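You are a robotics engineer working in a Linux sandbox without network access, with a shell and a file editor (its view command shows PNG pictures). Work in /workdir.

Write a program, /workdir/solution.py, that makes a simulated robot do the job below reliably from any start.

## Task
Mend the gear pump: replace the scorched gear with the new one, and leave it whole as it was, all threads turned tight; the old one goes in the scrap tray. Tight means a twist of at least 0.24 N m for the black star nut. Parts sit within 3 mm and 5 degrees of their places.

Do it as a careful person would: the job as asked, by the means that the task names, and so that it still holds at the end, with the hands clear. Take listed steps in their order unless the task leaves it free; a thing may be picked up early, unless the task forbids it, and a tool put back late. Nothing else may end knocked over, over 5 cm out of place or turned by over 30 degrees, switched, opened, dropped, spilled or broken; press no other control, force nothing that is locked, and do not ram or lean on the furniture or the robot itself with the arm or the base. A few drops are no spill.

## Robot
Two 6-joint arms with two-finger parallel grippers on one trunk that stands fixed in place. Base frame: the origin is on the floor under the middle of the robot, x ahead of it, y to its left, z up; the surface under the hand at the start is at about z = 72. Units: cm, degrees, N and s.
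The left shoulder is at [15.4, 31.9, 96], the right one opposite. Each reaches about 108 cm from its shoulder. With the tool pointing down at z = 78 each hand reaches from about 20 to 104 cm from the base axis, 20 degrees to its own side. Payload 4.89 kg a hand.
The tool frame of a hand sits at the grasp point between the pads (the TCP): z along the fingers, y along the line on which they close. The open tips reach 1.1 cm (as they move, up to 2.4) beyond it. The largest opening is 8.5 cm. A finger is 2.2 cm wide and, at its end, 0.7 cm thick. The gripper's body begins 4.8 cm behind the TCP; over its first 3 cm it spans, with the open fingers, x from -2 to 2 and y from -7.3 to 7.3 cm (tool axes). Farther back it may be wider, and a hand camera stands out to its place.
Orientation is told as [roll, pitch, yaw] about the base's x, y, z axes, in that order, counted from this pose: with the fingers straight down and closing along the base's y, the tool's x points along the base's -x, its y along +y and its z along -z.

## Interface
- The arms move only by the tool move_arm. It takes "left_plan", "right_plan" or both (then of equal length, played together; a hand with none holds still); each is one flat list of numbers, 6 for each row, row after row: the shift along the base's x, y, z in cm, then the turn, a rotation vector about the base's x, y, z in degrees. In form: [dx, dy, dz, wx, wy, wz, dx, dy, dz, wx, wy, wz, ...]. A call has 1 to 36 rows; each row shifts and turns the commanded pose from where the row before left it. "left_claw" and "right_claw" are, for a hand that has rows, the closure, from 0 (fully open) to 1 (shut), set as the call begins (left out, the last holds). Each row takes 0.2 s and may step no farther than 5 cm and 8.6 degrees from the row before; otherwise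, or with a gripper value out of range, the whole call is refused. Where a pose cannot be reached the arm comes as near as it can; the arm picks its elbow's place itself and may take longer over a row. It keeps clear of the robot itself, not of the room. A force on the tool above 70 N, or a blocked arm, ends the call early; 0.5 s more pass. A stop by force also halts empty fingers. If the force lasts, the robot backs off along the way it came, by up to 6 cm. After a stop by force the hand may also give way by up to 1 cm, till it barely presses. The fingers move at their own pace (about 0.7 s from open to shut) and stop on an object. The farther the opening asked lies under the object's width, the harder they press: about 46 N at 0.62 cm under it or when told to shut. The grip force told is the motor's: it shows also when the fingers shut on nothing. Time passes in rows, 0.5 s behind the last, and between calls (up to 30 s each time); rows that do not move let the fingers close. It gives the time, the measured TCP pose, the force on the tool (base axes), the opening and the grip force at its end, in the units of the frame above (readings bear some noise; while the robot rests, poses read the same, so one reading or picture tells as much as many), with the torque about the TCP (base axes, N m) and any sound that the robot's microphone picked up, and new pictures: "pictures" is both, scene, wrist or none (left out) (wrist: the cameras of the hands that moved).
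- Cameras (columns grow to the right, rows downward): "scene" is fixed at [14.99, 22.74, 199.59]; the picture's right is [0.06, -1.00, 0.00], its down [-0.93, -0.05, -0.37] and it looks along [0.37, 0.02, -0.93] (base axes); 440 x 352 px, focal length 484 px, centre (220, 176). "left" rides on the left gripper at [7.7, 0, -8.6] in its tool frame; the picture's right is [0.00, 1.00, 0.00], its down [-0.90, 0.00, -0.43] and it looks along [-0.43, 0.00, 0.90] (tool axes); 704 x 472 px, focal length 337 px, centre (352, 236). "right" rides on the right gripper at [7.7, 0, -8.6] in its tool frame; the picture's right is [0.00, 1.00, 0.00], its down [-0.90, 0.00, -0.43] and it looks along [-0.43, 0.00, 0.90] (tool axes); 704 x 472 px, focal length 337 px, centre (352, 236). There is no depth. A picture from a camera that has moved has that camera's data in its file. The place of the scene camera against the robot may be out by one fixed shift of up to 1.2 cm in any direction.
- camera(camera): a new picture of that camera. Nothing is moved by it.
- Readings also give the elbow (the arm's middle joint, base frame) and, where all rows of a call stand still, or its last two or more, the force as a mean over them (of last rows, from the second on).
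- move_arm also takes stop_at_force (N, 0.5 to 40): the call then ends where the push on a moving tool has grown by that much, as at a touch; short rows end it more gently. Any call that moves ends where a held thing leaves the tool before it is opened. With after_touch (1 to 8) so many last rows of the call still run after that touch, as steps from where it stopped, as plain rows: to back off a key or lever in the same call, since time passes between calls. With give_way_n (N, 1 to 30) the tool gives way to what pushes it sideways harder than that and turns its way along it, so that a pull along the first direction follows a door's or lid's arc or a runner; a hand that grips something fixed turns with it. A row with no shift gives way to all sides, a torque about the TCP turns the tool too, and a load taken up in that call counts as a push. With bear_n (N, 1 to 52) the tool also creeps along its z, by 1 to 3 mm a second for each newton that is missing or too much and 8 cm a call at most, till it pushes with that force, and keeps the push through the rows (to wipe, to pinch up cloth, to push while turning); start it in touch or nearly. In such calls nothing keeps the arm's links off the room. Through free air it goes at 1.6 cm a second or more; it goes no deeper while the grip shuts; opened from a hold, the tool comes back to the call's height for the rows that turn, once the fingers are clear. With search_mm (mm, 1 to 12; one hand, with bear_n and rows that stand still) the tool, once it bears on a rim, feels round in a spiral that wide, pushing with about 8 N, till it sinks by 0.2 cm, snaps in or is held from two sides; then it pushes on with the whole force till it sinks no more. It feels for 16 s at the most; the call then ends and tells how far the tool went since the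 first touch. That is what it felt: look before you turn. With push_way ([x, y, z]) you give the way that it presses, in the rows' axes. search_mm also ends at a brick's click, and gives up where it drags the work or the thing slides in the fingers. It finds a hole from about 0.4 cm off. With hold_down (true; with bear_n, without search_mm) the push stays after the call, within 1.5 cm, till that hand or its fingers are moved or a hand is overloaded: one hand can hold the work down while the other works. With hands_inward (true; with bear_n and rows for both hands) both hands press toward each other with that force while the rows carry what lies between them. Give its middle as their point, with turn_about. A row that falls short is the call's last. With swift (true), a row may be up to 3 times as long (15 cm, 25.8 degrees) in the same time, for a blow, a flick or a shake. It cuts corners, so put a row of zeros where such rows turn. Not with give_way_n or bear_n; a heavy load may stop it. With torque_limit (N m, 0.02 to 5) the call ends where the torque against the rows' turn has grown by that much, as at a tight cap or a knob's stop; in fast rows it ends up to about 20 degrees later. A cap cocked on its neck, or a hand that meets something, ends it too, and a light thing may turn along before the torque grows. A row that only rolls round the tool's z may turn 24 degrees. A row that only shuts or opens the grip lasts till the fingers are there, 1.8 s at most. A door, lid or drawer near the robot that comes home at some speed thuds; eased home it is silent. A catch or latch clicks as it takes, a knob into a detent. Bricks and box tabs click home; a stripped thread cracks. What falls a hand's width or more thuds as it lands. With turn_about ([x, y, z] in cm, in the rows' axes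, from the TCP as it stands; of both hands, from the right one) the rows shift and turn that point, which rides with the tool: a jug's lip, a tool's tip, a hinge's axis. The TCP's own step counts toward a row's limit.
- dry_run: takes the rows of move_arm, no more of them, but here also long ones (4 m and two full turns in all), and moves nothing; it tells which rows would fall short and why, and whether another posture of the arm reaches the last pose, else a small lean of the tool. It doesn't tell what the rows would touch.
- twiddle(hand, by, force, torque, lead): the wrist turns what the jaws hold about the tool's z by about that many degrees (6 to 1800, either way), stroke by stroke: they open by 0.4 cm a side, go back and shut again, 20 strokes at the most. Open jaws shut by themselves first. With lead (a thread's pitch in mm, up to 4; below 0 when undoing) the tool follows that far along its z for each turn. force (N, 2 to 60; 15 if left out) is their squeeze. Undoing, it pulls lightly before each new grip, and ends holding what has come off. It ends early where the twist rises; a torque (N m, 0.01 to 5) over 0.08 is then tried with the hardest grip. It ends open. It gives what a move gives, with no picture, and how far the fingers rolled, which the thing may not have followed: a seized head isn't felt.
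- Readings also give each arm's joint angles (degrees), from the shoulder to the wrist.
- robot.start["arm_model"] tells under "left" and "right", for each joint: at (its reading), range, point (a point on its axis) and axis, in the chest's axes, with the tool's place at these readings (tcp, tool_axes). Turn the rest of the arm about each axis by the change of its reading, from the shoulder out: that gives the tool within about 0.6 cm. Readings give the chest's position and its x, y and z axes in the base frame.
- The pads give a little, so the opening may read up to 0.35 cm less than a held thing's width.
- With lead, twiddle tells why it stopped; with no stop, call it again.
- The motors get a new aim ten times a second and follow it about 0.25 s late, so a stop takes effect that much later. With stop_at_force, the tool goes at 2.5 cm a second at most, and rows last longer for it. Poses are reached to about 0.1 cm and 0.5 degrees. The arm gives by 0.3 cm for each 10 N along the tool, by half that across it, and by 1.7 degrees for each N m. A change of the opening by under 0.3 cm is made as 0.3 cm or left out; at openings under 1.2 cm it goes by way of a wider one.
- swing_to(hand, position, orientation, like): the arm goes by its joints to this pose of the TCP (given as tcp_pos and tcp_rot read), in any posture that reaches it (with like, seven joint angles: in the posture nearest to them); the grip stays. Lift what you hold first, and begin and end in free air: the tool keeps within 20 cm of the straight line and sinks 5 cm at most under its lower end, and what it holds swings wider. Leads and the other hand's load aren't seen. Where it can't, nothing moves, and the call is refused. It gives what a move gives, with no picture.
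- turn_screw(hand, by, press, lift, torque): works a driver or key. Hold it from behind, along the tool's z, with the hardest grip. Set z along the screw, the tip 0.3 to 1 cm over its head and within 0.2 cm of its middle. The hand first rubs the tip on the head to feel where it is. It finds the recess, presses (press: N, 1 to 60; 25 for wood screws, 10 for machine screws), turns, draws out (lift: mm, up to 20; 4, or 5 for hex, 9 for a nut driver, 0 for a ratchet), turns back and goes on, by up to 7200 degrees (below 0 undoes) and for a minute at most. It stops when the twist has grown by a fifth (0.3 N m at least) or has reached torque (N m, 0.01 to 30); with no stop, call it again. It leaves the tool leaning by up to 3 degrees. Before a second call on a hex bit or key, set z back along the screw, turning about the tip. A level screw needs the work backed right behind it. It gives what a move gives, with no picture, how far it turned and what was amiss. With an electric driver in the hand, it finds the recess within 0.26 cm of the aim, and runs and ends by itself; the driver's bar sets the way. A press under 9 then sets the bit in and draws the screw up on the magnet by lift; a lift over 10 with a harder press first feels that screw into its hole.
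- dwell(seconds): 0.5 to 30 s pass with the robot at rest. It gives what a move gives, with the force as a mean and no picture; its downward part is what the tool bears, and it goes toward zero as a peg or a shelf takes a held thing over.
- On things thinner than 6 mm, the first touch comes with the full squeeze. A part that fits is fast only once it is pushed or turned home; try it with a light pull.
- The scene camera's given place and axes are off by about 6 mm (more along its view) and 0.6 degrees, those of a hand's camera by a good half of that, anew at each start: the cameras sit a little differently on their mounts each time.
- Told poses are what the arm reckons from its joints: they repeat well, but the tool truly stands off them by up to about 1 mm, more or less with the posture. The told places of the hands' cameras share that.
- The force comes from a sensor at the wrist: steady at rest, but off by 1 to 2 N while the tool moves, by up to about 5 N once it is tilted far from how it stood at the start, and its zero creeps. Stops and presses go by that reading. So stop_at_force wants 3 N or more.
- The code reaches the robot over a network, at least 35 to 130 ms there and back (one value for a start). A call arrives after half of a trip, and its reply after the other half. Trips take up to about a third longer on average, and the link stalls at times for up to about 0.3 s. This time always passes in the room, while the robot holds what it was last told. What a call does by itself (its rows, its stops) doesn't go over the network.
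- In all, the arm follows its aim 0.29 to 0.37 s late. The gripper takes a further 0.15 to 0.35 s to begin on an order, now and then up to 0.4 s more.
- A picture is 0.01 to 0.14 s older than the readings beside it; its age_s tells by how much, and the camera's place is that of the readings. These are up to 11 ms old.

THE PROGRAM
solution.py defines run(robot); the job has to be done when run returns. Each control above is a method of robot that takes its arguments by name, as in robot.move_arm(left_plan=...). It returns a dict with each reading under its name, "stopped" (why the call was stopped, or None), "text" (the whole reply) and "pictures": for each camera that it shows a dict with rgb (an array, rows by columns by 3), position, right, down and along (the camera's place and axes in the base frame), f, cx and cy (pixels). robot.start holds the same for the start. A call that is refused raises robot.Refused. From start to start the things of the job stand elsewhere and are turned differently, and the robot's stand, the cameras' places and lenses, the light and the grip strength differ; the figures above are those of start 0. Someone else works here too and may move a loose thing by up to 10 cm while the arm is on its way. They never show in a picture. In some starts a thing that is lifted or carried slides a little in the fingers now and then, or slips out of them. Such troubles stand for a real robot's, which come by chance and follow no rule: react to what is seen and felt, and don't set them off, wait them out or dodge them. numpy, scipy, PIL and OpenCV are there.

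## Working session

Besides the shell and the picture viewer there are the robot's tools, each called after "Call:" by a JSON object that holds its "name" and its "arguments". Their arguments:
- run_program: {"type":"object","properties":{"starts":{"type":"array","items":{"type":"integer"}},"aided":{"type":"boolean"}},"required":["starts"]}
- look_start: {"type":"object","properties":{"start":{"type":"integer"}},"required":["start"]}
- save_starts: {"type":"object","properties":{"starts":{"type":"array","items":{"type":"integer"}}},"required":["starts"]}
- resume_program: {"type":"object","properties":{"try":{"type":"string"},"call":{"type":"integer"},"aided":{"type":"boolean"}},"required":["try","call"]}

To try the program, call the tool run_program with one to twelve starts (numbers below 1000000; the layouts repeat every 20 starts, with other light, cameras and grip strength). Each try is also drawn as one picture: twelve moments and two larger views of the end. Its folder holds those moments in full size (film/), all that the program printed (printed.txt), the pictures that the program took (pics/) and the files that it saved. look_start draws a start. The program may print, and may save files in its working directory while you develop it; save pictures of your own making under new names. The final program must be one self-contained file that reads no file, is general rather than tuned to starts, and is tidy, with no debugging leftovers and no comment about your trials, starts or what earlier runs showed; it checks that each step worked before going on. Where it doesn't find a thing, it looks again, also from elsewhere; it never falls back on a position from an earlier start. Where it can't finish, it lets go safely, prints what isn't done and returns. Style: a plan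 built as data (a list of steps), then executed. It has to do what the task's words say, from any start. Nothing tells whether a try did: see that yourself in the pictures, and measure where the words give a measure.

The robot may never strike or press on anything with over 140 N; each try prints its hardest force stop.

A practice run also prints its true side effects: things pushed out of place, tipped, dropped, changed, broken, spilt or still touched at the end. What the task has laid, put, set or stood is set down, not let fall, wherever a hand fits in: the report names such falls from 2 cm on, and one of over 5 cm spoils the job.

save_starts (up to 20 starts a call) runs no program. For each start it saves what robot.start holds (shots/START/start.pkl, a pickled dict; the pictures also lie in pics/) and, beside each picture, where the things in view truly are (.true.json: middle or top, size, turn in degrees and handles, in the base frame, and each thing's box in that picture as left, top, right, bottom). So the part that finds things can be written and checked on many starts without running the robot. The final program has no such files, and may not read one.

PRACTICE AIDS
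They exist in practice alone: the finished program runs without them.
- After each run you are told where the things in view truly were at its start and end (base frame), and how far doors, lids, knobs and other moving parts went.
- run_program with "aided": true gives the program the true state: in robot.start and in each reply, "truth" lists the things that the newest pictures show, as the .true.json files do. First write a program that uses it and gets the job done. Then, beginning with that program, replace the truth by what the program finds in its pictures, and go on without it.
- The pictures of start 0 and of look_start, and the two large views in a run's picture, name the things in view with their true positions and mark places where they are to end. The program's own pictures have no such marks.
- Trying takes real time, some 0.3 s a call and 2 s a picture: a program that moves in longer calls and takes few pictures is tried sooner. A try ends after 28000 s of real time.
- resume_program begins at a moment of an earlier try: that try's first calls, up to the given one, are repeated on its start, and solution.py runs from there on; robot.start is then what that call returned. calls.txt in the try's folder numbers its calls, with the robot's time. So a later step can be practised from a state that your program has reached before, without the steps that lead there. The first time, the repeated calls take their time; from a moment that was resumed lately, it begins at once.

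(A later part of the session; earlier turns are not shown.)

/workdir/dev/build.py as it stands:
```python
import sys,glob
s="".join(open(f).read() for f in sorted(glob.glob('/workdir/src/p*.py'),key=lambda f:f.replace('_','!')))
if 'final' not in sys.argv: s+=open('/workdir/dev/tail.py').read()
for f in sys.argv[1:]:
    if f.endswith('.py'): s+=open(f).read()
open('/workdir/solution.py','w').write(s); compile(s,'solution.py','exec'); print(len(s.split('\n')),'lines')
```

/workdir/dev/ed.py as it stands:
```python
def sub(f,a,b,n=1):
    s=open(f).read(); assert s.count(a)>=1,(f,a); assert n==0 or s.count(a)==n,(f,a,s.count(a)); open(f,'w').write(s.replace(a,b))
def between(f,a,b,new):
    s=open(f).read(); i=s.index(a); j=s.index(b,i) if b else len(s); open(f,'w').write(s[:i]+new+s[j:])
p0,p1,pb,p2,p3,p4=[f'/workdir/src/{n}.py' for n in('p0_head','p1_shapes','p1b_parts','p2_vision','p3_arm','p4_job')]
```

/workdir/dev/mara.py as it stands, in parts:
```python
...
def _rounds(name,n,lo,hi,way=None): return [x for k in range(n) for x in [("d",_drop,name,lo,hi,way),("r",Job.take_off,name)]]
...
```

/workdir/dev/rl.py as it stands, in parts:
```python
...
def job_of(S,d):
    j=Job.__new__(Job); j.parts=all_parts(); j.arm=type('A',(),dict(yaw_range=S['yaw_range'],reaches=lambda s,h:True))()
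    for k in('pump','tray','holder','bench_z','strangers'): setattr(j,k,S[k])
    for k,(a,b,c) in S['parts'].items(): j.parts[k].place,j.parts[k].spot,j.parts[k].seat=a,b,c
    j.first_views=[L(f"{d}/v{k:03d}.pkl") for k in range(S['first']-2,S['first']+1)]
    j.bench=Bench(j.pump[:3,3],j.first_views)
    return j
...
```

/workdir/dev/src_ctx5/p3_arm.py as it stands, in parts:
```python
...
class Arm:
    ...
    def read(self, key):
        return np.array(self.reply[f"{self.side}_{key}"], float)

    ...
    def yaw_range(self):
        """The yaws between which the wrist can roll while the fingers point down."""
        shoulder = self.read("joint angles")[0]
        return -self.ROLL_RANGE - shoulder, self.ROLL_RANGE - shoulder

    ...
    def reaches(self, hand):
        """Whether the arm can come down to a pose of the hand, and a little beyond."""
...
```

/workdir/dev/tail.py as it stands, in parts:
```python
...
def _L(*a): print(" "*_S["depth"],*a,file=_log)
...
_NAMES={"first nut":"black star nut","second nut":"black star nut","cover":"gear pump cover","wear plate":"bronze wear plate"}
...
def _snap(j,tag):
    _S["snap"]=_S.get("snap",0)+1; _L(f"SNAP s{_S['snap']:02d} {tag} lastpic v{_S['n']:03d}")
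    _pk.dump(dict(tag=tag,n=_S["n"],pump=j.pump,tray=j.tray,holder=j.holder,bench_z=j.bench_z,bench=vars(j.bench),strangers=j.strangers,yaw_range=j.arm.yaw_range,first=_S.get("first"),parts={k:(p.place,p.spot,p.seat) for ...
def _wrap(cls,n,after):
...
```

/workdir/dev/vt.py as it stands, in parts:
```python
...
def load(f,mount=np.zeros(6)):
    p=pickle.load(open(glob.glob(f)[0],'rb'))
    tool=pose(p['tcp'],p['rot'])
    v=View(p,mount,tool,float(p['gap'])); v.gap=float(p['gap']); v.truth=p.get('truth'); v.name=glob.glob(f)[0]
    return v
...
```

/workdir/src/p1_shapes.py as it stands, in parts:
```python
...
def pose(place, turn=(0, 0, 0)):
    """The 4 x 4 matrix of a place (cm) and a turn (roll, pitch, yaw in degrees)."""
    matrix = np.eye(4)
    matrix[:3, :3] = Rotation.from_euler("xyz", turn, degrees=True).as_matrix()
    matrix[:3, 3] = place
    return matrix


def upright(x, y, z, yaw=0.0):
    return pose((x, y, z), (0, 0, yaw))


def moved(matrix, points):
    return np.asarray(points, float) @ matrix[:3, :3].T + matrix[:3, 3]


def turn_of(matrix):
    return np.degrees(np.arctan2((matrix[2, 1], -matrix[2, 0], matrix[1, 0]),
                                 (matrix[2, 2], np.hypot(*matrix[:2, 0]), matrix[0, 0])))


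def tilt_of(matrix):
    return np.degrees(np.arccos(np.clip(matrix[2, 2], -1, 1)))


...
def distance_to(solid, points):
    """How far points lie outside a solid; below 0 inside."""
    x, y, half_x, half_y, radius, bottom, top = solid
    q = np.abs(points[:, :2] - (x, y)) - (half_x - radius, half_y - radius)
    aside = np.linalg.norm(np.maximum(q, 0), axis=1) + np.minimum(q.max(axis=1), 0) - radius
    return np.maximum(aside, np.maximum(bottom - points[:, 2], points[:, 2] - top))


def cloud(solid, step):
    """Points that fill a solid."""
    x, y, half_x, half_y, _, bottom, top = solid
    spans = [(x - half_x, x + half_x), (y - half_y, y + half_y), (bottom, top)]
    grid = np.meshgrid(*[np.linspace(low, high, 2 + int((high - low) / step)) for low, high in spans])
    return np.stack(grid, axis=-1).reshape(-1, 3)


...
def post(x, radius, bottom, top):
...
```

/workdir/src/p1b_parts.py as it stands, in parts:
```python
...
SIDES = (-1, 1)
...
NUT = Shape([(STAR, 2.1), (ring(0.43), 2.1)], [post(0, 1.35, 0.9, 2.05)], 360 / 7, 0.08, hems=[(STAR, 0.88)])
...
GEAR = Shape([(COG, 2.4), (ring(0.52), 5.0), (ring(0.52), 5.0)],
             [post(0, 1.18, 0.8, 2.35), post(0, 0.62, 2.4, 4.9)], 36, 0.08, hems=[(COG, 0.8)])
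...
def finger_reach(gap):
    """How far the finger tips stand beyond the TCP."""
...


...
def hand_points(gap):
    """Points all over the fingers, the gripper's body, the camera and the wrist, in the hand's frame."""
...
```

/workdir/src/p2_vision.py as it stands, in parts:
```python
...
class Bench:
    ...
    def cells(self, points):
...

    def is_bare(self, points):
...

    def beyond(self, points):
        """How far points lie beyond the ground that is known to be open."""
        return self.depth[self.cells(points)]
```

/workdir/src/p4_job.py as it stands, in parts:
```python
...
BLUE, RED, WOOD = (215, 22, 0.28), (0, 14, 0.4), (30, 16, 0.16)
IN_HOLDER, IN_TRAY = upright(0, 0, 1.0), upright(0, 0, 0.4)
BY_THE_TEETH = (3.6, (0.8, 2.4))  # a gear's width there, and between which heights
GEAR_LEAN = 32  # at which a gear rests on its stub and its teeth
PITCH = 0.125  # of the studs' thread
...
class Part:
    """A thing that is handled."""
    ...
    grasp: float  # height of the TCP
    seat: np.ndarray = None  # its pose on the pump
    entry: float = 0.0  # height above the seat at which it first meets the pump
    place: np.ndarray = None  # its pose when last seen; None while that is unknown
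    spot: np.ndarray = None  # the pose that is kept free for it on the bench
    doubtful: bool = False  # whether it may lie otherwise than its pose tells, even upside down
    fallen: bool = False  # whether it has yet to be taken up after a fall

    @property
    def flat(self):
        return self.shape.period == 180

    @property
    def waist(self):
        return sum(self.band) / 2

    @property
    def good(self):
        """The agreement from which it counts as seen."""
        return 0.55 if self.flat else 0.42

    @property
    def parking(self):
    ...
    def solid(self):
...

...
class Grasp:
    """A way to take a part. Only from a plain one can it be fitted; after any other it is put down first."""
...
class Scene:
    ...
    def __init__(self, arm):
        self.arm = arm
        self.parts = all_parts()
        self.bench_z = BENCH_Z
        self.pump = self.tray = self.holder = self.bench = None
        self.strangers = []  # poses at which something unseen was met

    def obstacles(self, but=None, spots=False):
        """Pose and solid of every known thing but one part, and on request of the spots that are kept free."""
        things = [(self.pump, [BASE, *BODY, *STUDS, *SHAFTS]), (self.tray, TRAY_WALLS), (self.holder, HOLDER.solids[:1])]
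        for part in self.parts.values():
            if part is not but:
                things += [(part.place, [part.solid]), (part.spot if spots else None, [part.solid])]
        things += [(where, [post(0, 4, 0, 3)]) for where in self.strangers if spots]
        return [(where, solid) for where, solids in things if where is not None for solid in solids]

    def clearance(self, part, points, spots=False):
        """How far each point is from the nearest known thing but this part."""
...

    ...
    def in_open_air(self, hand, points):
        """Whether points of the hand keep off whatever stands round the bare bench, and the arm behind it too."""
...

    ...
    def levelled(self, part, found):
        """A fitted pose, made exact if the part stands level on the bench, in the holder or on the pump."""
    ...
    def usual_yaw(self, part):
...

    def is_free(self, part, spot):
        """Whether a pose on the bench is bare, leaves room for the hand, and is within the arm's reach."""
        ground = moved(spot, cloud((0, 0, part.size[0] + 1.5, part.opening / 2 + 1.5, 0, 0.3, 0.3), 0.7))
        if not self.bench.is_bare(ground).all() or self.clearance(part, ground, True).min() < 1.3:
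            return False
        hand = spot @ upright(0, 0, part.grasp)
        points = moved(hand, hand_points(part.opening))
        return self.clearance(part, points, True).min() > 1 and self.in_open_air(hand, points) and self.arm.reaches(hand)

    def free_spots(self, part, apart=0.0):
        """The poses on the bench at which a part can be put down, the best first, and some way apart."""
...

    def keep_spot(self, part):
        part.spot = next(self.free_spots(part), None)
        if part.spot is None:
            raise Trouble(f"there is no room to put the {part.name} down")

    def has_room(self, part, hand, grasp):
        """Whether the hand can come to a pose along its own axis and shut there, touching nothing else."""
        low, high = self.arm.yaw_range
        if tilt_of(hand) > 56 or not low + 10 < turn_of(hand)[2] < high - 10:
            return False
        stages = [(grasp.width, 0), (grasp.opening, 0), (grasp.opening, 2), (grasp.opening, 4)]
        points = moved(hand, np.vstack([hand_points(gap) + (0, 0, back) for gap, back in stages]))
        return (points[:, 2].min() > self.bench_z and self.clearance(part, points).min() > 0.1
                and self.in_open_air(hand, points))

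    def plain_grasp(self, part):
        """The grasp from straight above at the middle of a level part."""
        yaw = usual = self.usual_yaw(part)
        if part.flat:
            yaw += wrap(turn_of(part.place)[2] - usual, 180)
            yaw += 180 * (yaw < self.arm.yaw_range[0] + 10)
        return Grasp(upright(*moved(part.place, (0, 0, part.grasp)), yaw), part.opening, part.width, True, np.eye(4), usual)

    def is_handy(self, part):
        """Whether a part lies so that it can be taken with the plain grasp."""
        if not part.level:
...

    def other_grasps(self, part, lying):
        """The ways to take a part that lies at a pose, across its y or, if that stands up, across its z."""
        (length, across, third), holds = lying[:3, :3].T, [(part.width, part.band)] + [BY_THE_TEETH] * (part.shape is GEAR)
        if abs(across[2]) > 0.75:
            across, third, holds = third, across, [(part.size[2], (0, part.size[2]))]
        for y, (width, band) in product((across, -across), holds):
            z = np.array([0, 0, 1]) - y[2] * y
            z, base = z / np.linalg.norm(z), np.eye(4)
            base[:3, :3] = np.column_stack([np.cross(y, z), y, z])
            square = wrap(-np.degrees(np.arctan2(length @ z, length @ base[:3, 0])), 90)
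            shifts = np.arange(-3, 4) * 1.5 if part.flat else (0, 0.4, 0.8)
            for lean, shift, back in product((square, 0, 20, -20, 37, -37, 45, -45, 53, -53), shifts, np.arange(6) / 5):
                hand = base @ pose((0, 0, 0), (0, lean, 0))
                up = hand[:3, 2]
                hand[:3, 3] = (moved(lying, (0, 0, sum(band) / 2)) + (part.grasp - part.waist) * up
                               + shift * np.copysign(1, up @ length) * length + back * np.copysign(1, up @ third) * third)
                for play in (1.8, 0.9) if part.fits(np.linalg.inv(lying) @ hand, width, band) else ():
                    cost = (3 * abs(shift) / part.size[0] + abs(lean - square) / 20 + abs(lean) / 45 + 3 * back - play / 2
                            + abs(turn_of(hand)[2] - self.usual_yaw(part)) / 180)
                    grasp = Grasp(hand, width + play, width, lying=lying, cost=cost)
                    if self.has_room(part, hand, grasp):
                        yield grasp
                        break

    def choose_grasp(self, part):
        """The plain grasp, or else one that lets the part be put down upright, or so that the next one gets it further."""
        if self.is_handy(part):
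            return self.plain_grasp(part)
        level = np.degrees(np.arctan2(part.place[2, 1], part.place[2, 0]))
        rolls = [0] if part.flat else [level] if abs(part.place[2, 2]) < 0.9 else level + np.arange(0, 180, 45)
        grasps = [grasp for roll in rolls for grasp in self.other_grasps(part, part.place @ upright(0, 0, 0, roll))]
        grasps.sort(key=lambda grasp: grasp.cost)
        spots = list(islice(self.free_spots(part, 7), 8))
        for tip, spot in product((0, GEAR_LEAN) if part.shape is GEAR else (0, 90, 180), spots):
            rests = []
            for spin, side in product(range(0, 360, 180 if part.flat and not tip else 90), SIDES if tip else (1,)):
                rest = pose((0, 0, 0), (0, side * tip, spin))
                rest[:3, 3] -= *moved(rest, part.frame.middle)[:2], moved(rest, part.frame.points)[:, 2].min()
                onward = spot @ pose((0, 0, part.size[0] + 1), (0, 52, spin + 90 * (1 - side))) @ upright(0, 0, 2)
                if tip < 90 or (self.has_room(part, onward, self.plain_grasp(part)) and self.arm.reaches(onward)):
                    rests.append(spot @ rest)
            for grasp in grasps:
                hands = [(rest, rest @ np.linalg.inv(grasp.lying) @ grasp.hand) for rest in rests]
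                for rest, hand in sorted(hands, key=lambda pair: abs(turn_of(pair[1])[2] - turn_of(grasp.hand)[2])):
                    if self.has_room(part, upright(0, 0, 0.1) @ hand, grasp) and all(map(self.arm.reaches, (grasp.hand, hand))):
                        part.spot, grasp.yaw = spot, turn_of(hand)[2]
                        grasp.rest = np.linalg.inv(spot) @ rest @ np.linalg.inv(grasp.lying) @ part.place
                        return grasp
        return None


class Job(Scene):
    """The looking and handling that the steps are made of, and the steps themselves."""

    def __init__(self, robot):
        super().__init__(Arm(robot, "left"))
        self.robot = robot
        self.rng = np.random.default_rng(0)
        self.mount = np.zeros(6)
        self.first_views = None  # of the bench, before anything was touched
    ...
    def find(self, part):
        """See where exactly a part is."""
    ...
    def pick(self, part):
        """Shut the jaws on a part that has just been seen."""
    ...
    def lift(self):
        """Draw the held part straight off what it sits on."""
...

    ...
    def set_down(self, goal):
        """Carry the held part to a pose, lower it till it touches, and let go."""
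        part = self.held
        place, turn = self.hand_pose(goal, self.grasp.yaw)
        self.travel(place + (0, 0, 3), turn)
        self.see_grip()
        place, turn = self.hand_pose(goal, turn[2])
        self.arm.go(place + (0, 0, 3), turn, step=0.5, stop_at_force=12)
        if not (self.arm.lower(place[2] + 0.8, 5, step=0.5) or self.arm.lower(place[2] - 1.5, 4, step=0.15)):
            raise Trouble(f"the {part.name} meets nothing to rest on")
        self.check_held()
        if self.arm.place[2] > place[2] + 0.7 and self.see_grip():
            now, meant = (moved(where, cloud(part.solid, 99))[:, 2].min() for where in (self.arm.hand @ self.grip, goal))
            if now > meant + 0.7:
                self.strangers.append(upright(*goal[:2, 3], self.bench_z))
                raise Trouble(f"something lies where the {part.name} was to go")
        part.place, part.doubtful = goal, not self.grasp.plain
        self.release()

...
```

```bash
cd /workdir && cat > dev/t33.py <<'E'
import sys; sys.argv=['x','src']; __name__='t'
exec(open('/workdir/dev/rl.py').read())
d='/workdir/runs/025_start39'; S=pickle.load(open(d+'/s02.pk','rb'))
from collections import Counter
for name,tilt,yaw in (('new gear',117,-4),('new gear',117,-90),('first nut',180,0)):
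    j=job_of(S,d); part=j.parts[name]; j.parts['new gear'].place=j.holder@IN_HOLDER
    P=pose((0,0,0),(0,tilt,yaw)); P[:3,3]=j.pump[:3,3]+(-4,-14,-moved(P,part.frame.points)[:,2].min()); part.place=P
    level=np.degrees(np.arctan2(P[2,1],P[2,0]))
    G=list(j.other_grasps(part,P@upright(0,0,0,level)))
    print(name,tilt,yaw,len(G),sorted(Counter((g.width,round(tilt_of(g.hand)),round(tilt_of(np.linalg.inv(P)@g.hand))) for g in G).items()))
print([ (s[:3,3]-j.pump[:3,3]).round() for s in islice(j.free_spots(part,7),8)])
E
python dev/t33.py
```

```text
new gear 117 -4 13 [((3.6, 0, 117), 5), ((3.6, 20, 137), 8)]
new gear 117 -90 10 [((1.2, 53, 64), 1), ((3.6, 0, 117), 6), ((3.6, 20, 97), 2), ((3.6, 20, 137), 1)]
first nut 180 0 19 [((3.25, 0, 180), 16), ((3.25, 20, 160), 3)]
[array([14.,  6.,  0.]), array([-10.,   6.,   0.]), array([-10.,  -2.,   0.]), array([ 14., -22.,   0.]), array([-14.,  12.,   0.]), array([-16.,   2.,   0.]), array([-14.,  20.,   0.]), array([-20.,  16.,   0.])]
```

```bash
cd /workdir && cat >> dev/t33.py <<'E'
lying=P
for lean in (20,37,45):
  for back in (.4,.6,.8,1.0,1.2):
    hand=pose((0,0,0),(0,lean,0)); up=hand[:3,2]; hand[:3,3]=moved(P,(0,0,1.5))+1.7*up+(0,0,back)
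    h=np.linalg.inv(P)@hand
    pads=moved(h,cloud((0,0,1.1,0,0,-finger_reach(3.25),0),.2)); pts=moved(h,hand_points(3.75))
    g=Grasp(hand,4.15,3.25)
    W=moved(hand,hand_points(3.25))
    print(lean,back,'core',distance_to(post(0,.6,.9,2.1),pads).min().round(2),'solids',[distance_to(s,pts).min().round(2) for s in [*NUT.solids,(*part.solid[:6],.9)]],'low',(W[:,2].min()-j.bench_z).round(2),j.has_room(part,hand,g),j.in_open_air(hand,W))
E
python dev/t33.py | tail -15
```

```text
20 0.4 core -0.52 solids [np.float64(0.5), np.float64(0.14)] low -0.1 False True
20 0.6 core -0.54 solids [np.float64(0.5), np.float64(0.14)] low 0.1 False True
20 0.8 core -0.47 solids [np.float64(0.5), np.float64(0.14)] low 0.3 False True
20 1.0 core -0.32 solids [np.float64(0.5), np.float64(0.14)] low 0.5 False True
20 1.2 core -0.18 solids [np.float64(0.5), np.float64(0.14)] low 0.7 False True
37 0.4 core -0.51 solids [np.float64(0.5), np.float64(0.14)] low -0.31 False True
37 0.6 core -0.57 solids [np.float64(0.5), np.float64(0.14)] low -0.11 False True
37 0.8 core -0.54 solids [np.float64(0.5), np.float64(0.14)] low 0.09 False True
37 1.0 core -0.44 solids [np.float64(0.5), np.float64(0.14)] low 0.29 False True
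37 1.2 core -0.35 solids [np.float64(0.5), np.float64(0.14)] low 0.49 False True
45 0.4 core -0.51 solids [np.float64(0.5), np.float64(0.14)] low -0.37 False True
45 0.6 core -0.55 solids [np.float64(0.5), np.float64(0.14)] low -0.17 False True
45 0.8 core -0.54 solids [np.float64(0.5), np.float64(0.14)] low 0.03 False True
45 1.0 core -0.53 solids [np.float64(0.5), np.float64(0.14)] low 0.23 False True
45 1.2 core -0.4 solids [np.float64(0.5), np.float64(0.14)] low 0.43 False True
```

```bash
cd /workdir && cat > dev/t33.py <<'E'
import sys; sys.argv=['x','src']; __name__='t'
exec(open('/workdir/dev/rl.py').read())
d='/workdir/runs/025_start39'; S=pickle.load(open(d+'/s02.pk','rb'))
from collections import Counter
for name,tilt,yaw,at in (('new gear',117,-4,(-10,-2)),('new gear',117,-90,(-10,-2)),('first nut',180,0,(14,6)),('first nut',180,0,(-10,-2))):
    j=job_of(S,d); part=j.parts[name]; j.parts['new gear'].place=j.holder@IN_HOLDER
    P=pose((0,0,0),(0,tilt,yaw)); P[:3,3]=j.pump[:3,3]+(*at,-moved(P,part.frame.points)[:,2].min()); part.place=P
    level=np.degrees(np.arctan2(P[2,1],P[2,0]))
    for roll in ([level] if tilt<170 else [0,45,90,135]):
        G=list(j.other_grasps(part,P@upright(0,0,0,roll)))
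        print(name,tilt,yaw,roll,len(G),sorted(Counter((g.width,round(tilt_of(g.hand)),round(tilt_of(np.linalg.inv(P)@g.hand)),round(np.degrees(np.arctan2(g.hand[1,2],g.hand[0,2])))*(tilt_of(g.hand)>1)) for g in G).items()))
print({k:(p.place is not None and (p.place[:3,3]-j.pump[:3,3]).round(),p.spot is not None and (p.spot[:3,3]-j.pump[:3,3]).round()) for k,p in j.parts.items()},j.tray[:3,3]-j.pump[:3,3])
E
python dev/t33.py | sed 's/np.int64//g'
```

```text
new gear 117 -4 180.0 39 [((3.6, 0, 117, (0)), 18), ((3.6, 20, 97, (-4)), 3), ((3.6, 20, 137, (176)), 18)]
new gear 117 -90 -180.0 7 [((1.2, 37, 80, (-90)), 4), ((1.2, 45, 72, (-90)), 1), ((1.2, 53, 64, (-90)), 1), ((3.6, 53, 64, (-90)), 1)]
first nut 180 0 0 25 [((3.25, 0, 180, (0)), 24), ((3.25, 20, 160, (0)), 1)]
first nut 180 0 45 15 [((3.25, 20, 160, (135)), 12), ((3.25, 37, 143, (135)), 3)]
first nut 180 0 90 0 []
first nut 180 0 135 10 [((3.25, 0, 180, (0)), 4), ((3.25, 20, 160, (-135)), 6)]
first nut 180 0 0 26 [((3.25, 0, 180, (0)), 24), ((3.25, 20, 160, (180)), 2)]
first nut 180 0 45 31 [((3.25, 0, 180, (0)), 16), ((3.25, 20, 160, (135)), 12), ((3.25, 37, 143, (135)), 3)]
first nut 180 0 90 0 []
first nut 180 0 135 31 [((3.25, 0, 180, (0)), 16), ((3.25, 20, 160, (-135)), 12), ((3.25, 37, 143, (-135)), 3)]
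{'wear plate': (array([0., 0., 6.]), array([-6., 22.,  0.])), 'cover': (array([0., 0., 7.]), array([-10., -18.,   0.])), 'first nut': (array([-10.,  -2.,   2.]), array([14.,  6.,  0.])), 'second nut': (array([ 0., -5.,  9.]), array([14., -2.,  0.])), 'scorched gear': (False, False), 'new gear': (array([  2., -15.,   1.]), array([ 12., -10.,   0.]))} [10.3 22.   0. ]
```

```bash
cd /workdir && cat > /tmp/e.py <<'E'
exec(open('/workdir/dev/ed.py').read())
sub(p4,'def other_grasps(self, part, lying):','def other_grasps(self, part, lying, leans=(0, 20, 37, 45, 53)):')
sub(p4,'''product((square, 0, 20, -20, 37, -37, 45, -45, 53, -53), shifts, np.arange(6) / 5):''','''product({square, *leans, *np.negative(leans)}, shifts, np.arange(6) / 5):''')
between(p4,'    def choose_grasp','class Job(Scene)',
'''    def rests(self, part, spot, tip):
        """The poses in which a part can lie on a spot, tipped by an angle."""
        for spin, side in product(range(0, 360, 180 if part.flat and not tip else 90), SIDES if tip else (1,)):
            rest = pose((0, 0, 0), (0, side * tip, spin))
            rest[:3, 3] -= *moved(rest, part.frame.middle)[:2], moved(rest, part.frame.points)[:, 2].min()
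            yield spot @ rest

    def leads_on(self, part, rest):
        """Whether a part that lies at a pose is nearly upright, or can be taken so that it gets nearer to that."""
        return tilt_of(rest) < 45 or any(
            tilt_of(np.linalg.inv(rest) @ grasp.hand) < tilt_of(rest) - 40 and self.arm.reaches(grasp.hand)
            for grasp in self.other_grasps(part, rest, [45]))

    def choose_grasp(self, part):
        """The plain grasp, or else one that lets the part be put down upright, or so that the next one gets it further."""
        if self.is_handy(part):
            return self.plain_grasp(part)
        level = np.degrees(np.arctan2(part.place[2, 1], part.place[2, 0]))
        rolls = [0] if part.flat else [level] if abs(part.place[2, 2]) < 0.9 else level + np.arange(0, 180, 30)
        grasps = [grasp for roll in rolls for grasp in self.other_grasps(part, part.place @ upright(0, 0, 0, roll))]
        grasps.sort(key=lambda grasp: grasp.cost)
        spots = list(islice(self.free_spots(part, 6), 16)) if grasps else []
        for tip, spot in product(GEAR_TIPS if part.shape is GEAR else (0, 90, 180), spots):
            rests = list(self.rests(part, spot, tip))
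            for grasp in grasps:
                hands = [(rest, rest @ np.linalg.inv(grasp.lying) @ grasp.hand) for rest in rests]
                for rest, hand in sorted(hands, key=lambda pair: abs(turn_of(pair[1])[2] - turn_of(grasp.hand)[2])):
                    if not self.has_room(part, upright(0, 0, 0.1) @ hand, grasp):
                        continue
                    if not self.leads_on(part, rest):
                        rests = [other for other in rests if other is not rest]
                    elif self.arm.reaches(grasp.hand) and self.arm.reaches(hand):
                        part.spot, grasp.yaw = spot, turn_of(hand)[2]
                        grasp.rest = np.linalg.inv(spot) @ rest @ np.linalg.inv(grasp.lying) @ part.place
                        return grasp
        return None


''')
sub(p4,'GEAR_LEAN = 32  # at which a gear rests on its stub and its teeth','GEAR_TIPS = (0, 32, 117)  # the angles at which a gear comes to rest')
E
python /tmp/e.py; cat > dev/t32.py <<'E'
import sys; sys.argv=['x','src']; __name__='t'
exec(open('/workdir/dev/rl.py').read())
rng=np.random.default_rng(1)
SN=['025_start39/s02','025_start37/s01','025_start38/s01','024_start33/s01','024_start34/s01','024_start35/s01','024_start36/s01']
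for name,tilts in eval(os.environ['Q']):
  for tilt in tilts:
    for sn in SN:
        f='/workdir/runs/'+sn+'.pk'; S=pickle.load(open(f,'rb')); j=job_of(S,os.path.dirname(f))
        j.arm.reaches=lambda h:not(h[0,3]<37 and 20<h[1,3]<55) and np.hypot(h[0,3]-15.4,h[1,3]-31.9)>19
        for p in j.parts.values(): p.spot=None; p.place=j.pump@p.seat if p.seat is not None else None
        j.parts['new gear'].place=j.holder@IN_HOLDER
        for p in j.parts.values():
            if p.seat is not None: j.keep_spot(p)
        if 'nut' not in name:
            for p in j.parts.values():
                if p.spot is not None: p.place=p.spot
        part=j.parts[name]
        while 1:
            P=pose((0,0,0),(0,tilt,rng.uniform(0,360))); P[:3,3]=j.pump[:3,3]+(rng.uniform(-8,14),rng.uniform(-18,18),-moved(P,part.frame.points)[:,2].min())
            if j.clearance(part,moved(P,part.frame.points)).min()>0.5 and j.arm.reaches(P): break
        part.place=P; out=[]; t=time.time()
        for st in range(5):
            g=j.choose_grasp(part)
            if g is None: out.append('NONE'); break
            if g.plain: out.append('plain'); break
            n=part.spot@g.rest; out.append(f"h{tilt_of(g.hand):.0f}>{tilt_of(n@np.linalg.inv(part.place)@g.hand):.0f} r{tilt_of(n):.0f}@{(n-j.pump)[0,3]:.0f},{(n-j.pump)[1,3]:.0f}"); part.place=j.levelled(part,n)
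        print(sn[4:11],name,tilt,(P[:3,3]-j.pump[:3,3])[:2],turn_of(P)[2].round(),*out,f"{time.time()-t:.0f}s",flush=True)
E
export OMP_NUM_THREADS=1; Q="(('new gear',(117,90)),)" timeout 560 python dev/t32.py > /tmp/a.txt & Q="(('first nut',(180,90)),)" timeout 560 python dev/t32.py; wait; cat /tmp/a.txt
```

```text
start39 first nut 180 [ 12.9 -12.8] 4.0 h0>0 r180@12,-16 h45>45 r90@12,-15 h45>45 r0@12,-16 plain 32s
start37 first nut 180 [8.6 1.4] -170.0 NONE 7s
start38 first nut 180 [ 9.3 -7.1] -61.0 h45>45 r90@14,-9 h45>45 r0@14,-10 plain 12s
start33 first nut 180 [ 2.7 17.3] -79.0 h0>0 r180@-14,14 h37>53 r90@-12,-9 h37>53 r0@-12,-8 plain 32s
start34 first nut 180 [7.9 1.5] 166.0 h0>0 r180@14,6 h53>37 r90@14,5 h37>53 r0@-10,-4 plain 22s
start35 first nut 180 [-4.5 16.9] -80.0 h53>37 r90@8,-21 h45>45 r0@8,-22 plain 13s
start36 first nut 180 [ 6.1 12.7] -158.0 h0>0 r180@14,6 h37>53 r90@14,5 h0>0 r90@14,5 h0>0 r90@14,5 h0>0 r90@14,5 27s
start39 first nut 90 [-2.3 12.2] -146.0 h45>45 r90@12,-17 h45>45 r0@12,-16 plain 10s
start37 first nut 90 [10.   6.6] 45.0 h45>45 r0@14,6 plain 4s
start38 first nut 90 [-3.8 10.9] -135.0 h0>0 r90@14,7 h37>53 r0@14,6 plain 8s
start33 first nut 90 [-6.2 12.8] 72.0 h0>0 r90@-15,14 h37>53 r0@-14,14 plain 19s
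start34 first nut 90 [11.3 -1. ] -45.0 h0>0 r90@14,5 h37>53 r0@-10,-4 plain 11s
start35 first nut 90 [-7.8  5.2] 108.0 h37>53 r0@8,-14 plain 6s
start36 first nut 90 [10.4 -7.9] -56.0 h45>45 r0@14,6 plain 4s
start39 new gear 117 [ 12.9 -12.8] 4.0 h20>20 r117@12,-8 h45>40 r32@12,-9 h32>0 r0@12,-10 plain 14s
start37 new gear 117 [-2.2  9. ] -107.0 h27>27 r117@-12,4 h37>48 r32@-12,5 h32>0 r0@-12,6 plain 23s
start38 new gear 117 [ 2.7 17.3] -79.0 NONE 5s
start33 new gear 117 [7.9 1.5] 166.0 h27>27 r117@12,-0 h37>48 r32@-12,-1 h32>0 r0@-12,-2 plain 20s
start34 new gear 117 [-5.5  4.4] 6.0 h0>0 r117@-12,4 h53>32 r32@-12,3 h32>0 r0@-12,2 plain 22s
start35 new gear 117 [-2.3 12.2] 33.0 h0>0 r117@12,-8 h45>40 r32@12,-9 h32>0 r0@12,-10 plain 17s
start36 new gear 117 [10.4 -7.9] 79.0 h45>40 r32@14,-9 h32>0 r0@14,-10 plain 11s
start39 new gear 90 [  8.9 -10.4] 72.0 h0>27 r117@12,-12 h37>48 r32@12,-11 h32>0 r0@12,-10 plain 17s
start37 new gear 90 [ 5.9 11.2] -56.0 h37>53 r0@14,-14 plain 8s
start38 new gear 90 [-2.3  9.5] 9.0 h37>53 r0@14,-10 plain 7s
start33 new gear 90 [10.5  8.2] -163.0 h0>27 r117@12,-0 h37>48 r32@-12,-1 h32>0 r0@-12,-2 plain 17s
start34 new gear 90 [ 9.  10.5] -5.0 h20>38 r32@-12,-5 h32>0 r0@-12,-6 plain 10s
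start35 new gear 90 [ 0.6 17.1] -34.0 h20>38 r32@12,-9 h32>0 r0@12,-10 plain 13s
start36 new gear 90 [13.7  9.3] 90.0 h20>38 r32@14,-11 h32>0 r0@14,-10 plain 13s
```

```bash
cd /workdir && cat > dev/t33.py <<'E'
import sys; sys.argv=['x','src']; __name__='t'
exec(open('/workdir/dev/rl.py').read())
from collections import Counter
f='/workdir/runs/024_start36/s01.pk'; S=pickle.load(open(f,'rb')); j=job_of(S,os.path.dirname(f))
j.arm.reaches=lambda h:not(h[0,3]<37 and 20<h[1,3]<55) and np.hypot(h[0,3]-15.4,h[1,3]-31.9)>19
for p in j.parts.values(): p.spot=None; p.place=j.pump@p.seat if p.seat is not None else None
j.parts['new gear'].place=j.holder@IN_HOLDER
for p in j.parts.values():
    if p.seat is not None: j.keep_spot(p)
part=j.parts['first nut']; print(j.pump[:3,3],S['yaw_range'],j.holder[:3,3]-j.pump[:3,3])
sp=list(islice(j.free_spots(part,6),16)); print([tuple((s[:2,3]-j.pump[:2,3]).round().astype(int).tolist()) for s in sp])
for rest in j.rests(part,sp[0],90):
    G=[g for g in j.other_grasps(part,rest,[45]) if tilt_of(np.linalg.inv(rest)@g.hand)<50]
    print(turn_of(rest).round(),[( (np.linalg.inv(rest)@g.hand)[:3,3].round(1).tolist(),round(turn_of(g.hand)[2])) for g in G])
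    for g in G[-3:]:
        print('   ',[sum(j.has_room(part,upright(0,0,.1)@r@np.linalg.inv(rest)@g.hand,g) for r in j.rests(part,s,0)) for s in sp])
E
python dev/t33.py | cut -c1-600
```

```text
[39.5 30.  71.9] (np.float64(-143.3), np.float64(176.7)) [ 11.  -20.8   0. ]
[(14, 6), (16, -10), (-12, -14), (-14, -20)]
[  0. -90.   0.] []
[ 0. 90.  0.] []
[  0. -90.  90.] [([2.0, 0.0, 2.7], 90), ([2.0, 0.0, 2.9], 90), ([2.0, 0.0, 3.1], 90), ([2.0, 0.0, 3.3], 90), ([1.2, 0.0, 2.7], -90), ([1.2, 0.0, 2.9], -90), ([1.2, 0.0, 3.1], -90), ([1.2, 0.0, 3.3], -90), ([1.2, 0.0, 3.5], -90), ([1.2, 0.0, 3.7], -90), ([1.6, 0.0, 2.7], -90), ([1.6, 0.0, 2.9], -90), ([1.6, 0.0, 3.1], -90), ([1.6, 0.0, 3.3], -90), ([1.6, 0.0, 3.5], -90), ([1.6, 0.0, 3.7], -90), ([2.0, 0.0, 2.7], -90), ([2.0, 0.0, 2.9], -90), ([2.0, 0.0, 3.1], -90), ([2.0, 0.0, 3.3], -90)]
    [np.int64(0), np.int64(0), np.int64(0), np.int64(0)]
    [np.int64(0), np.int64(0), np.int64(0), np.int64(0)]
    [np.int64(1), np.int64(1), np.int64(2), np.int64(1)]
[ 0. 90. 90.] [([-1.2, 0.0, 2.7], 90), ([-1.2, 0.0, 2.9], 90), ([-1.2, 0.0, 3.1], 90), ([-1.6, 0.0, 2.7], 90), ([-1.6, 0.0, 2.9], 90), ([-1.6, 0.0, 3.1], 90), ([-2.0, 0.0, 2.7], 90), ([-2.0, 0.0, 2.9], 90), ([-2.0, 0.0, 3.1], 90)]
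    [np.int64(0), np.int64(0), np.int64(0), np.int64(0)]
    [np.int64(0), np.int64(0), np.int64(0), np.int64(0)]
    [np.int64(0), np.int64(0), np.int64(0), np.int64(0)]
[  0. -90. 180.] []
[  0.  90. 180.] []
[  0. -90. -90.] [([1.2, 0.0, 2.7], 90), ([1.2, 0.0, 2.9], 90), ([1.2, 0.0, 3.1], 90), ([1.6, 0.0, 2.7], 90), ([1.6, 0.0, 2.9], 90), ([1.6, 0.0, 3.1], 90), ([2.0, 0.0, 2.7], 90), ([2.0, 0.0, 2.9], 90), ([2.0, 0.0, 3.1], 90)]
    [np.int64(0), np.int64(0), np.int64(0), np.int64(0)]
    [np.int64(0), np.int64(0), np.int64(0), np.int64(0)]
    [np.int64(0), np.int64(0), np.int64(0), np.int64(0)]
[  0.  90. -90.] [([-1.2, 0.0, 2.7], -90), ([-1.2, 0.0, 2.9], -90), ([-1.2, 0.0, 3.1], -90), ([-1.2, 0.0, 3.3], -90), ([-1.2, 0.0, 3.5], -90), ([-1.2, 0.0, 3.7], -90), ([-1.6, 0.0, 2.7], -90), ([-1.6, 0.0, 2.9], -90), ([-1.6, 0.0, 3.1], -90), ([-1.6, 0.0, 3.3], -90), ([-1.6, 0.0, 3.5], -90), ([-1.6, 0.0, 3.7], -90), ([-2.0, 0.0, 2.7], -90), ([-2.0, 0.0, 2.9], -90), ([-2.0, 0.0, 3.1], -90), ([-2.0, 0.0, 3.3], -90), ([-2.0, 0.0, 2.7], 90), ([-2.0, 0.0, 2.9], 90), ([-2.0, 0.0, 3.1], 90), ([-2.0, 0.0, 3.3], 90)]
    [np.int64(2), np.int64(0), np.int64(2), np.int64(3)]
    [np.int64(2), np.int64(1), np.int64(2), np.int64(3)]
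    [np.int64(2), np.int64(1), np.int64(2), np.int64(3)]
```

```bash
cd /workdir && cat > /tmp/e.py <<'E'
exec(open('/workdir/dev/ed.py').read())
between(p4,'    def leads_on','    def choose_grasp',
'''    def leads_on(self, part, spot, rest):
        """Whether a part that lies at a pose on a spot can be taken and put down there nearer to upright."""
        nearer = [other for tip in part.tips if tip < tilt_of(rest) - 1 for other in self.rests(part, spot, tip)]
        return not nearer or any(
            self.has_room(part, JUST_ABOVE @ other @ np.linalg.inv(rest) @ grasp.hand, grasp) and self.arm.reaches(grasp.hand)
            for grasp in self.other_grasps(part, rest, (20, 45)) for other in nearer)

''')
sub(p4,'product(GEAR_TIPS if part.shape is GEAR else (0, 90, 180), spots)','product(part.tips, spots)')
sub(p4,'self.has_room(part, upright(0, 0, 0.1) @ hand, grasp)','self.has_room(part, JUST_ABOVE @ hand, grasp)')
sub(p4,'self.leads_on(part, rest)','self.leads_on(part, spot, rest)')
sub(p4,'GEAR_TIPS = (0, 32, 117)  # the angles at which a gear comes to rest\n','')
sub(p4,'IN_HOLDER, IN_TRAY = upright(0, 0, 1.0), upright(0, 0, 0.4)','IN_HOLDER, IN_TRAY, JUST_ABOVE = upright(0, 0, 1.0), upright(0, 0, 0.4), upright(0, 0, 0.1)')
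sub(p4,'''    @property
    def solid(self):''','''    @property
    def tips(self):
        """The angles from upright at which it can lie at rest."""
        return (0, 32, 117) if self.shape is GEAR else (0, 90, 180)

    @property
    def solid(self):''')
sub(p4,'not low + 10 < turn_of(hand)[2] < high - 10','not low < turn_of(hand)[2] < high')
sub(p4,"yaw += 180 * (yaw < self.arm.yaw_range[0] + 10)","yaw += 180 * (yaw < self.arm.yaw_range[0])")
E
python /tmp/e.py; export OMP_NUM_THREADS=1; Q="(('cover',(180,)),('new gear',(117,)),)" timeout 560 python dev/t32.py > /tmp/a.txt & Q="(('first nut',(180,180)),)" timeout 560 python dev/t32.py; wait; cat /tmp/a.txt
```

```text
start39 first nut 180 [ 12.9 -12.8] 4.0 h0>0 r180@12,-16 h45>45 r90@12,-15 h45>45 r0@12,-16 plain 36s
start37 first nut 180 [8.6 1.4] -170.0 NONE 8s
start38 first nut 180 [ 9.3 -7.1] -61.0 h45>45 r90@14,-9 h45>45 r0@14,-10 plain 13s
start33 first nut 180 [ 2.7 17.3] -79.0 h0>0 r180@-14,14 h37>53 r90@-12,-9 h37>53 r0@-12,-8 plain 39s
start34 first nut 180 [7.9 1.5] 166.0 h37>53 r90@-12,-11 h37>53 r0@-12,-10 plain 14s
start35 first nut 180 [-4.5 16.9] -80.0 h53>37 r90@8,-21 h45>45 r0@8,-22 plain 17s
start36 first nut 180 [ 6.1 12.7] -158.0 h0>0 r180@14,6 h37>53 r90@-14,-19 h37>53 r0@-14,-20 plain 41s
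start39 first nut 180 [-2.3 12.2] 33.0 h45>45 r90@12,-17 h45>45 r0@12,-16 plain 12s
start37 first nut 180 [10.   6.6] -127.0 h37>53 r90@-12,-9 h37>53 r0@-12,-8 plain 17s
start38 first nut 180 [-3.8 10.9] 103.0 h45>45 r90@14,-9 h45>45 r0@14,-10 plain 19s
start33 first nut 180 [-6.2 12.8] -111.0 h37>53 r90@-12,-9 h37>53 r0@-12,-8 plain 14s
start34 first nut 180 [11.3 -1. ] 130.0 h37>53 r90@-12,-11 h37>53 r0@-12,-10 plain 17s
start35 first nut 180 [-7.8  5.2] -81.0 h37>53 r90@8,-21 h45>45 r0@8,-22 plain 19s
start36 first nut 180 [10.4 -7.9] 79.0 h37>53 r90@-14,-21 h37>53 r0@-14,-20 plain 16s
start39 cover 180 [ 12.9 -12.8] 4.0 h0>0 r180@-10,-18 h37>53 r90@-10,-17 h53>37 r0@-10,-18 plain 18s
start37 cover 180 [-4.5 16.9] -80.0 h0>0 r180@-6,20 h0>0 r180@-6,20 h0>0 r180@-6,20 h0>0 r180@-6,20 h0>0 r180@-6,20 147s
start38 cover 180 [-6.2 12.8] -111.0 h0>0 r180@-6,22 h0>0 r180@-6,22 h0>0 r180@-6,22 h0>0 r180@-6,22 h0>0 r180@-6,22 191s
start33 cover 180 [11.3 -1. ] 130.0 h0>0 r180@-6,22 h0>0 r180@-6,22 h0>0 r180@-6,22 h0>0 r180@-6,22 h0>0 r180@-6,22 139s
```

```bash
cd /workdir && cat > /tmp/e.py <<'E'
exec(open('/workdir/dev/ed.py').read())
between(p4,'    def is_free','    def keep_spot',
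'''    def is_free(self, part, spot, spots):
        """Whether a pose on the bench is bare, leaves room for the hand, and is within the arm's reach."""
        ground = moved(spot, cloud((0, 0, part.size[0] + 1.5, part.opening / 2 + 1.5, 0, 0.3, 0.3), 0.7))
        if not self.bench.is_bare(ground).all() or self.clearance(part, ground, spots).min() < 1.3:
            return False
        hand = spot @ upright(0, 0, part.grasp)
        points = moved(hand, hand_points(part.opening))
        return self.clearance(part, points, spots).min() > 1 and self.in_open_air(hand, points) and self.arm.reaches(hand)

    def free_spots(self, part):
        """Poses on the bench, some way apart, at which a part can be put down; those kept for others come last."""
        given = [] if part.spot is None or not self.is_free(part, part.spot, True) else [part.spot]
        yield from given
        shifts = sorted(product(range(-30, 31, 2), range(-34, 35, 2)),
                        key=lambda shift: np.hypot(*np.subtract(part.parking, shift).T).min())
        for spots, (x, y) in product((True, False), shifts):
            spot = upright(self.pump[0, 3] + x, self.pump[1, 3] + y, self.bench_z, self.usual_yaw(part))
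            if all(np.linalg.norm(spot - other) > 5 for other in given) and self.is_free(part, spot, spots):
                given.append(spot)
                yield spot

''')
sub(p4,'list(islice(self.free_spots(part, 6), 16))','list(islice(self.free_spots(part), 20))')
sub(p4,'''        things += [(where, [post(0, 4, 0, 3)]) for where in self.strangers if spots]
''','''        things += [(where, [post(0, 4, 0, 3)]) for where in self.strangers if spots]
''')
sub(p4,'''        if not self.bench.is_bare(ground).all() or self.clearance(part, ground, spots).min() < 1.3:
            return False
''','''        if not self.bench.is_bare(ground).all() or self.clearance(part, ground, spots).min() < 1.3:
            return False
''')
# strangers: simply struck off the bare bench
sub(p4,'''        things += [(where, [post(0, 4, 0, 3)]) for where in self.strangers if spots]
''','')
sub(p4,'''        self.strangers = []  # poses at which something unseen was met
''','')
sub(p4,'''                self.strangers.append(upright(*goal[:2, 3], self.bench_z))
''','''                self.bench.strike_off(moved(goal, cloud(part.solid, 0.2)))
''')
sub(p2,'''    def beyond(self, points):''','''    def strike_off(self, points):
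        self.bare[self.cells(points)] = False

    def beyond(self, points):''')
sub('/workdir/dev/tail.py','strangers=j.strangers,','')
sub('/workdir/dev/rl.py',",'strangers'","")
sub('/workdir/dev/t32.py',"if p.spot is not None: p.place=p.spot","if p.spot is not None and not(name=='cover' and p.name=='wear plate'): p.place=p.spot")
E
python /tmp/e.py; export OMP_NUM_THREADS=1; Q="(('cover',(180,)),)" timeout 560 python dev/t32.py > /tmp/a.txt & Q="(('new gear',(117,)),('wear plate',(90,)))" timeout 560 python dev/t32.py; wait; cat /tmp/a.txt
```

```text
start39 new gear 117 [ 12.9 -12.8] 4.0 h20>20 r117@12,-8 h45>40 r32@12,-9 h32>0 r0@12,-10 plain 17s
start37 new gear 117 [-2.2  9. ] -107.0 h27>27 r117@-12,4 h37>48 r32@-12,5 h32>0 r0@-12,6 plain 28s
start38 new gear 117 [ 2.7 17.3] -79.0 NONE 6s
start33 new gear 117 [7.9 1.5] 166.0 h20>20 r117@-12,-0 h45>40 r32@-12,-1 h32>0 r0@-12,-2 plain 36s
start34 new gear 117 [-5.5  4.4] 6.0 h0>0 r117@-12,4 h53>32 r32@-12,3 h32>0 r0@-12,2 plain 22s
start35 new gear 117 [-2.3 12.2] 33.0 h0>0 r117@12,-8 h45>40 r32@12,-9 h32>0 r0@12,-10 plain 17s
start36 new gear 117 [10.4 -7.9] 79.0 h45>40 r32@14,-9 h32>0 r0@14,-10 plain 12s
start39 wear plate 90 [ 6.1 11. ] 72.0 h0>0 r90@-6,22 h53>37 r0@-6,22 plain 24s
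start37 wear plate 90 [  8.9 -10.4] 72.0 h45>45 r0@-4,-18 plain 6s
start38 wear plate 90 [-6.6 11.7] -90.0 h53>37 r0@-4,-18 plain 8s
start33 wear plate 90 [ 5.9 11.2] -56.0 h37>53 r0@-4,-18 plain 8s
start34 wear plate 90 [  4.  -10.9] 120.0 h37>53 r0@-4,-18 plain 7s
start35 wear plate 90 [ 9.  10.5] -5.0 h0>0 r90@-6,22 h53>37 r0@-6,22 plain 18s
start36 wear plate 90 [  3.  -15.2] -124.0 h53>37 r0@-4,-18 plain 7s
start39 cover 180 [ 12.9 -12.8] 4.0 h0>0 r180@-10,-18 h37>53 r90@-10,-17 h53>37 r0@-10,-18 plain 19s
start37 cover 180 [-4.5 16.9] -80.0 h37>53 r90@-12,5 h45>45 r0@-12,6 plain 41s
start38 cover 180 [-6.2 12.8] -111.0 h45>45 r90@-12,7 h53>37 r0@-12,6 plain 55s
start33 cover 180 [11.3 -1. ] 130.0 h0>0 r180@-6,22 h37>53 r90@-4,-19 h45>45 r0@-6,22 plain 53s
start34 cover 180 [ -3.3 -13.2] -4.0 h37>53 r90@-4,-17 h53>37 r0@-2,24 plain 21s
start35 cover 180 [ 0.6 17.1] 123.0 h37>53 r90@10,-17 h53>37 r0@10,-18 plain 23s
start36 cover 180 [ 0.7 15.9] -69.0 h0>0 r180@-2,22 h37>53 r90@-4,-19 h53>37 r0@-2,22 plain 37s
```

```bash
cd /workdir
cat >> dev/mara.py <<'E'
def _tip(job,name,tip,forget=True):
    part=job.parts[name]; old=Part.tips
    if not job.held:
        job.find(part)
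        Part.tips=property(lambda s:(tip,)); job.is_handy=lambda p:False; job.leads_on=lambda *a:True
        try: job.pick(part)
        finally: Part.tips=old; del job.is_handy, job.leads_on
        job.lift()
    job.set_down(part.spot@job.grasp.rest)
    T=[t for t in job.arm.reply.get("truth") or [] if t["name"]==_NAMES.get(part.name,part.name)]
    _L("INJ tip",tip,part.name,"->",[((np.array(t["centre"])-job.pump[:3,3]).round(1).tolist(),t["yaw"],t["tilt"]) for t in T])
    if forget: part.place=None; part.fallen=True
def _over(name): return [("t",_tip,name,90,False),("t",_tip,name,180),("r",Job.take_off,name)]
E
cat > dev/m_a.py <<'E'
PLAN=PLAN[:4]+_over("first nut")+[PLAN[4],PLAN[5]]+_over("cover")+_rounds("new gear",3,9,16,(.5,1))+[("t",_tip,"new gear",90),("r",Job.take_off,"new gear")]
E
python dev/build.py dev/mara.py dev/m_a.py
```

```text
1687 lines
```

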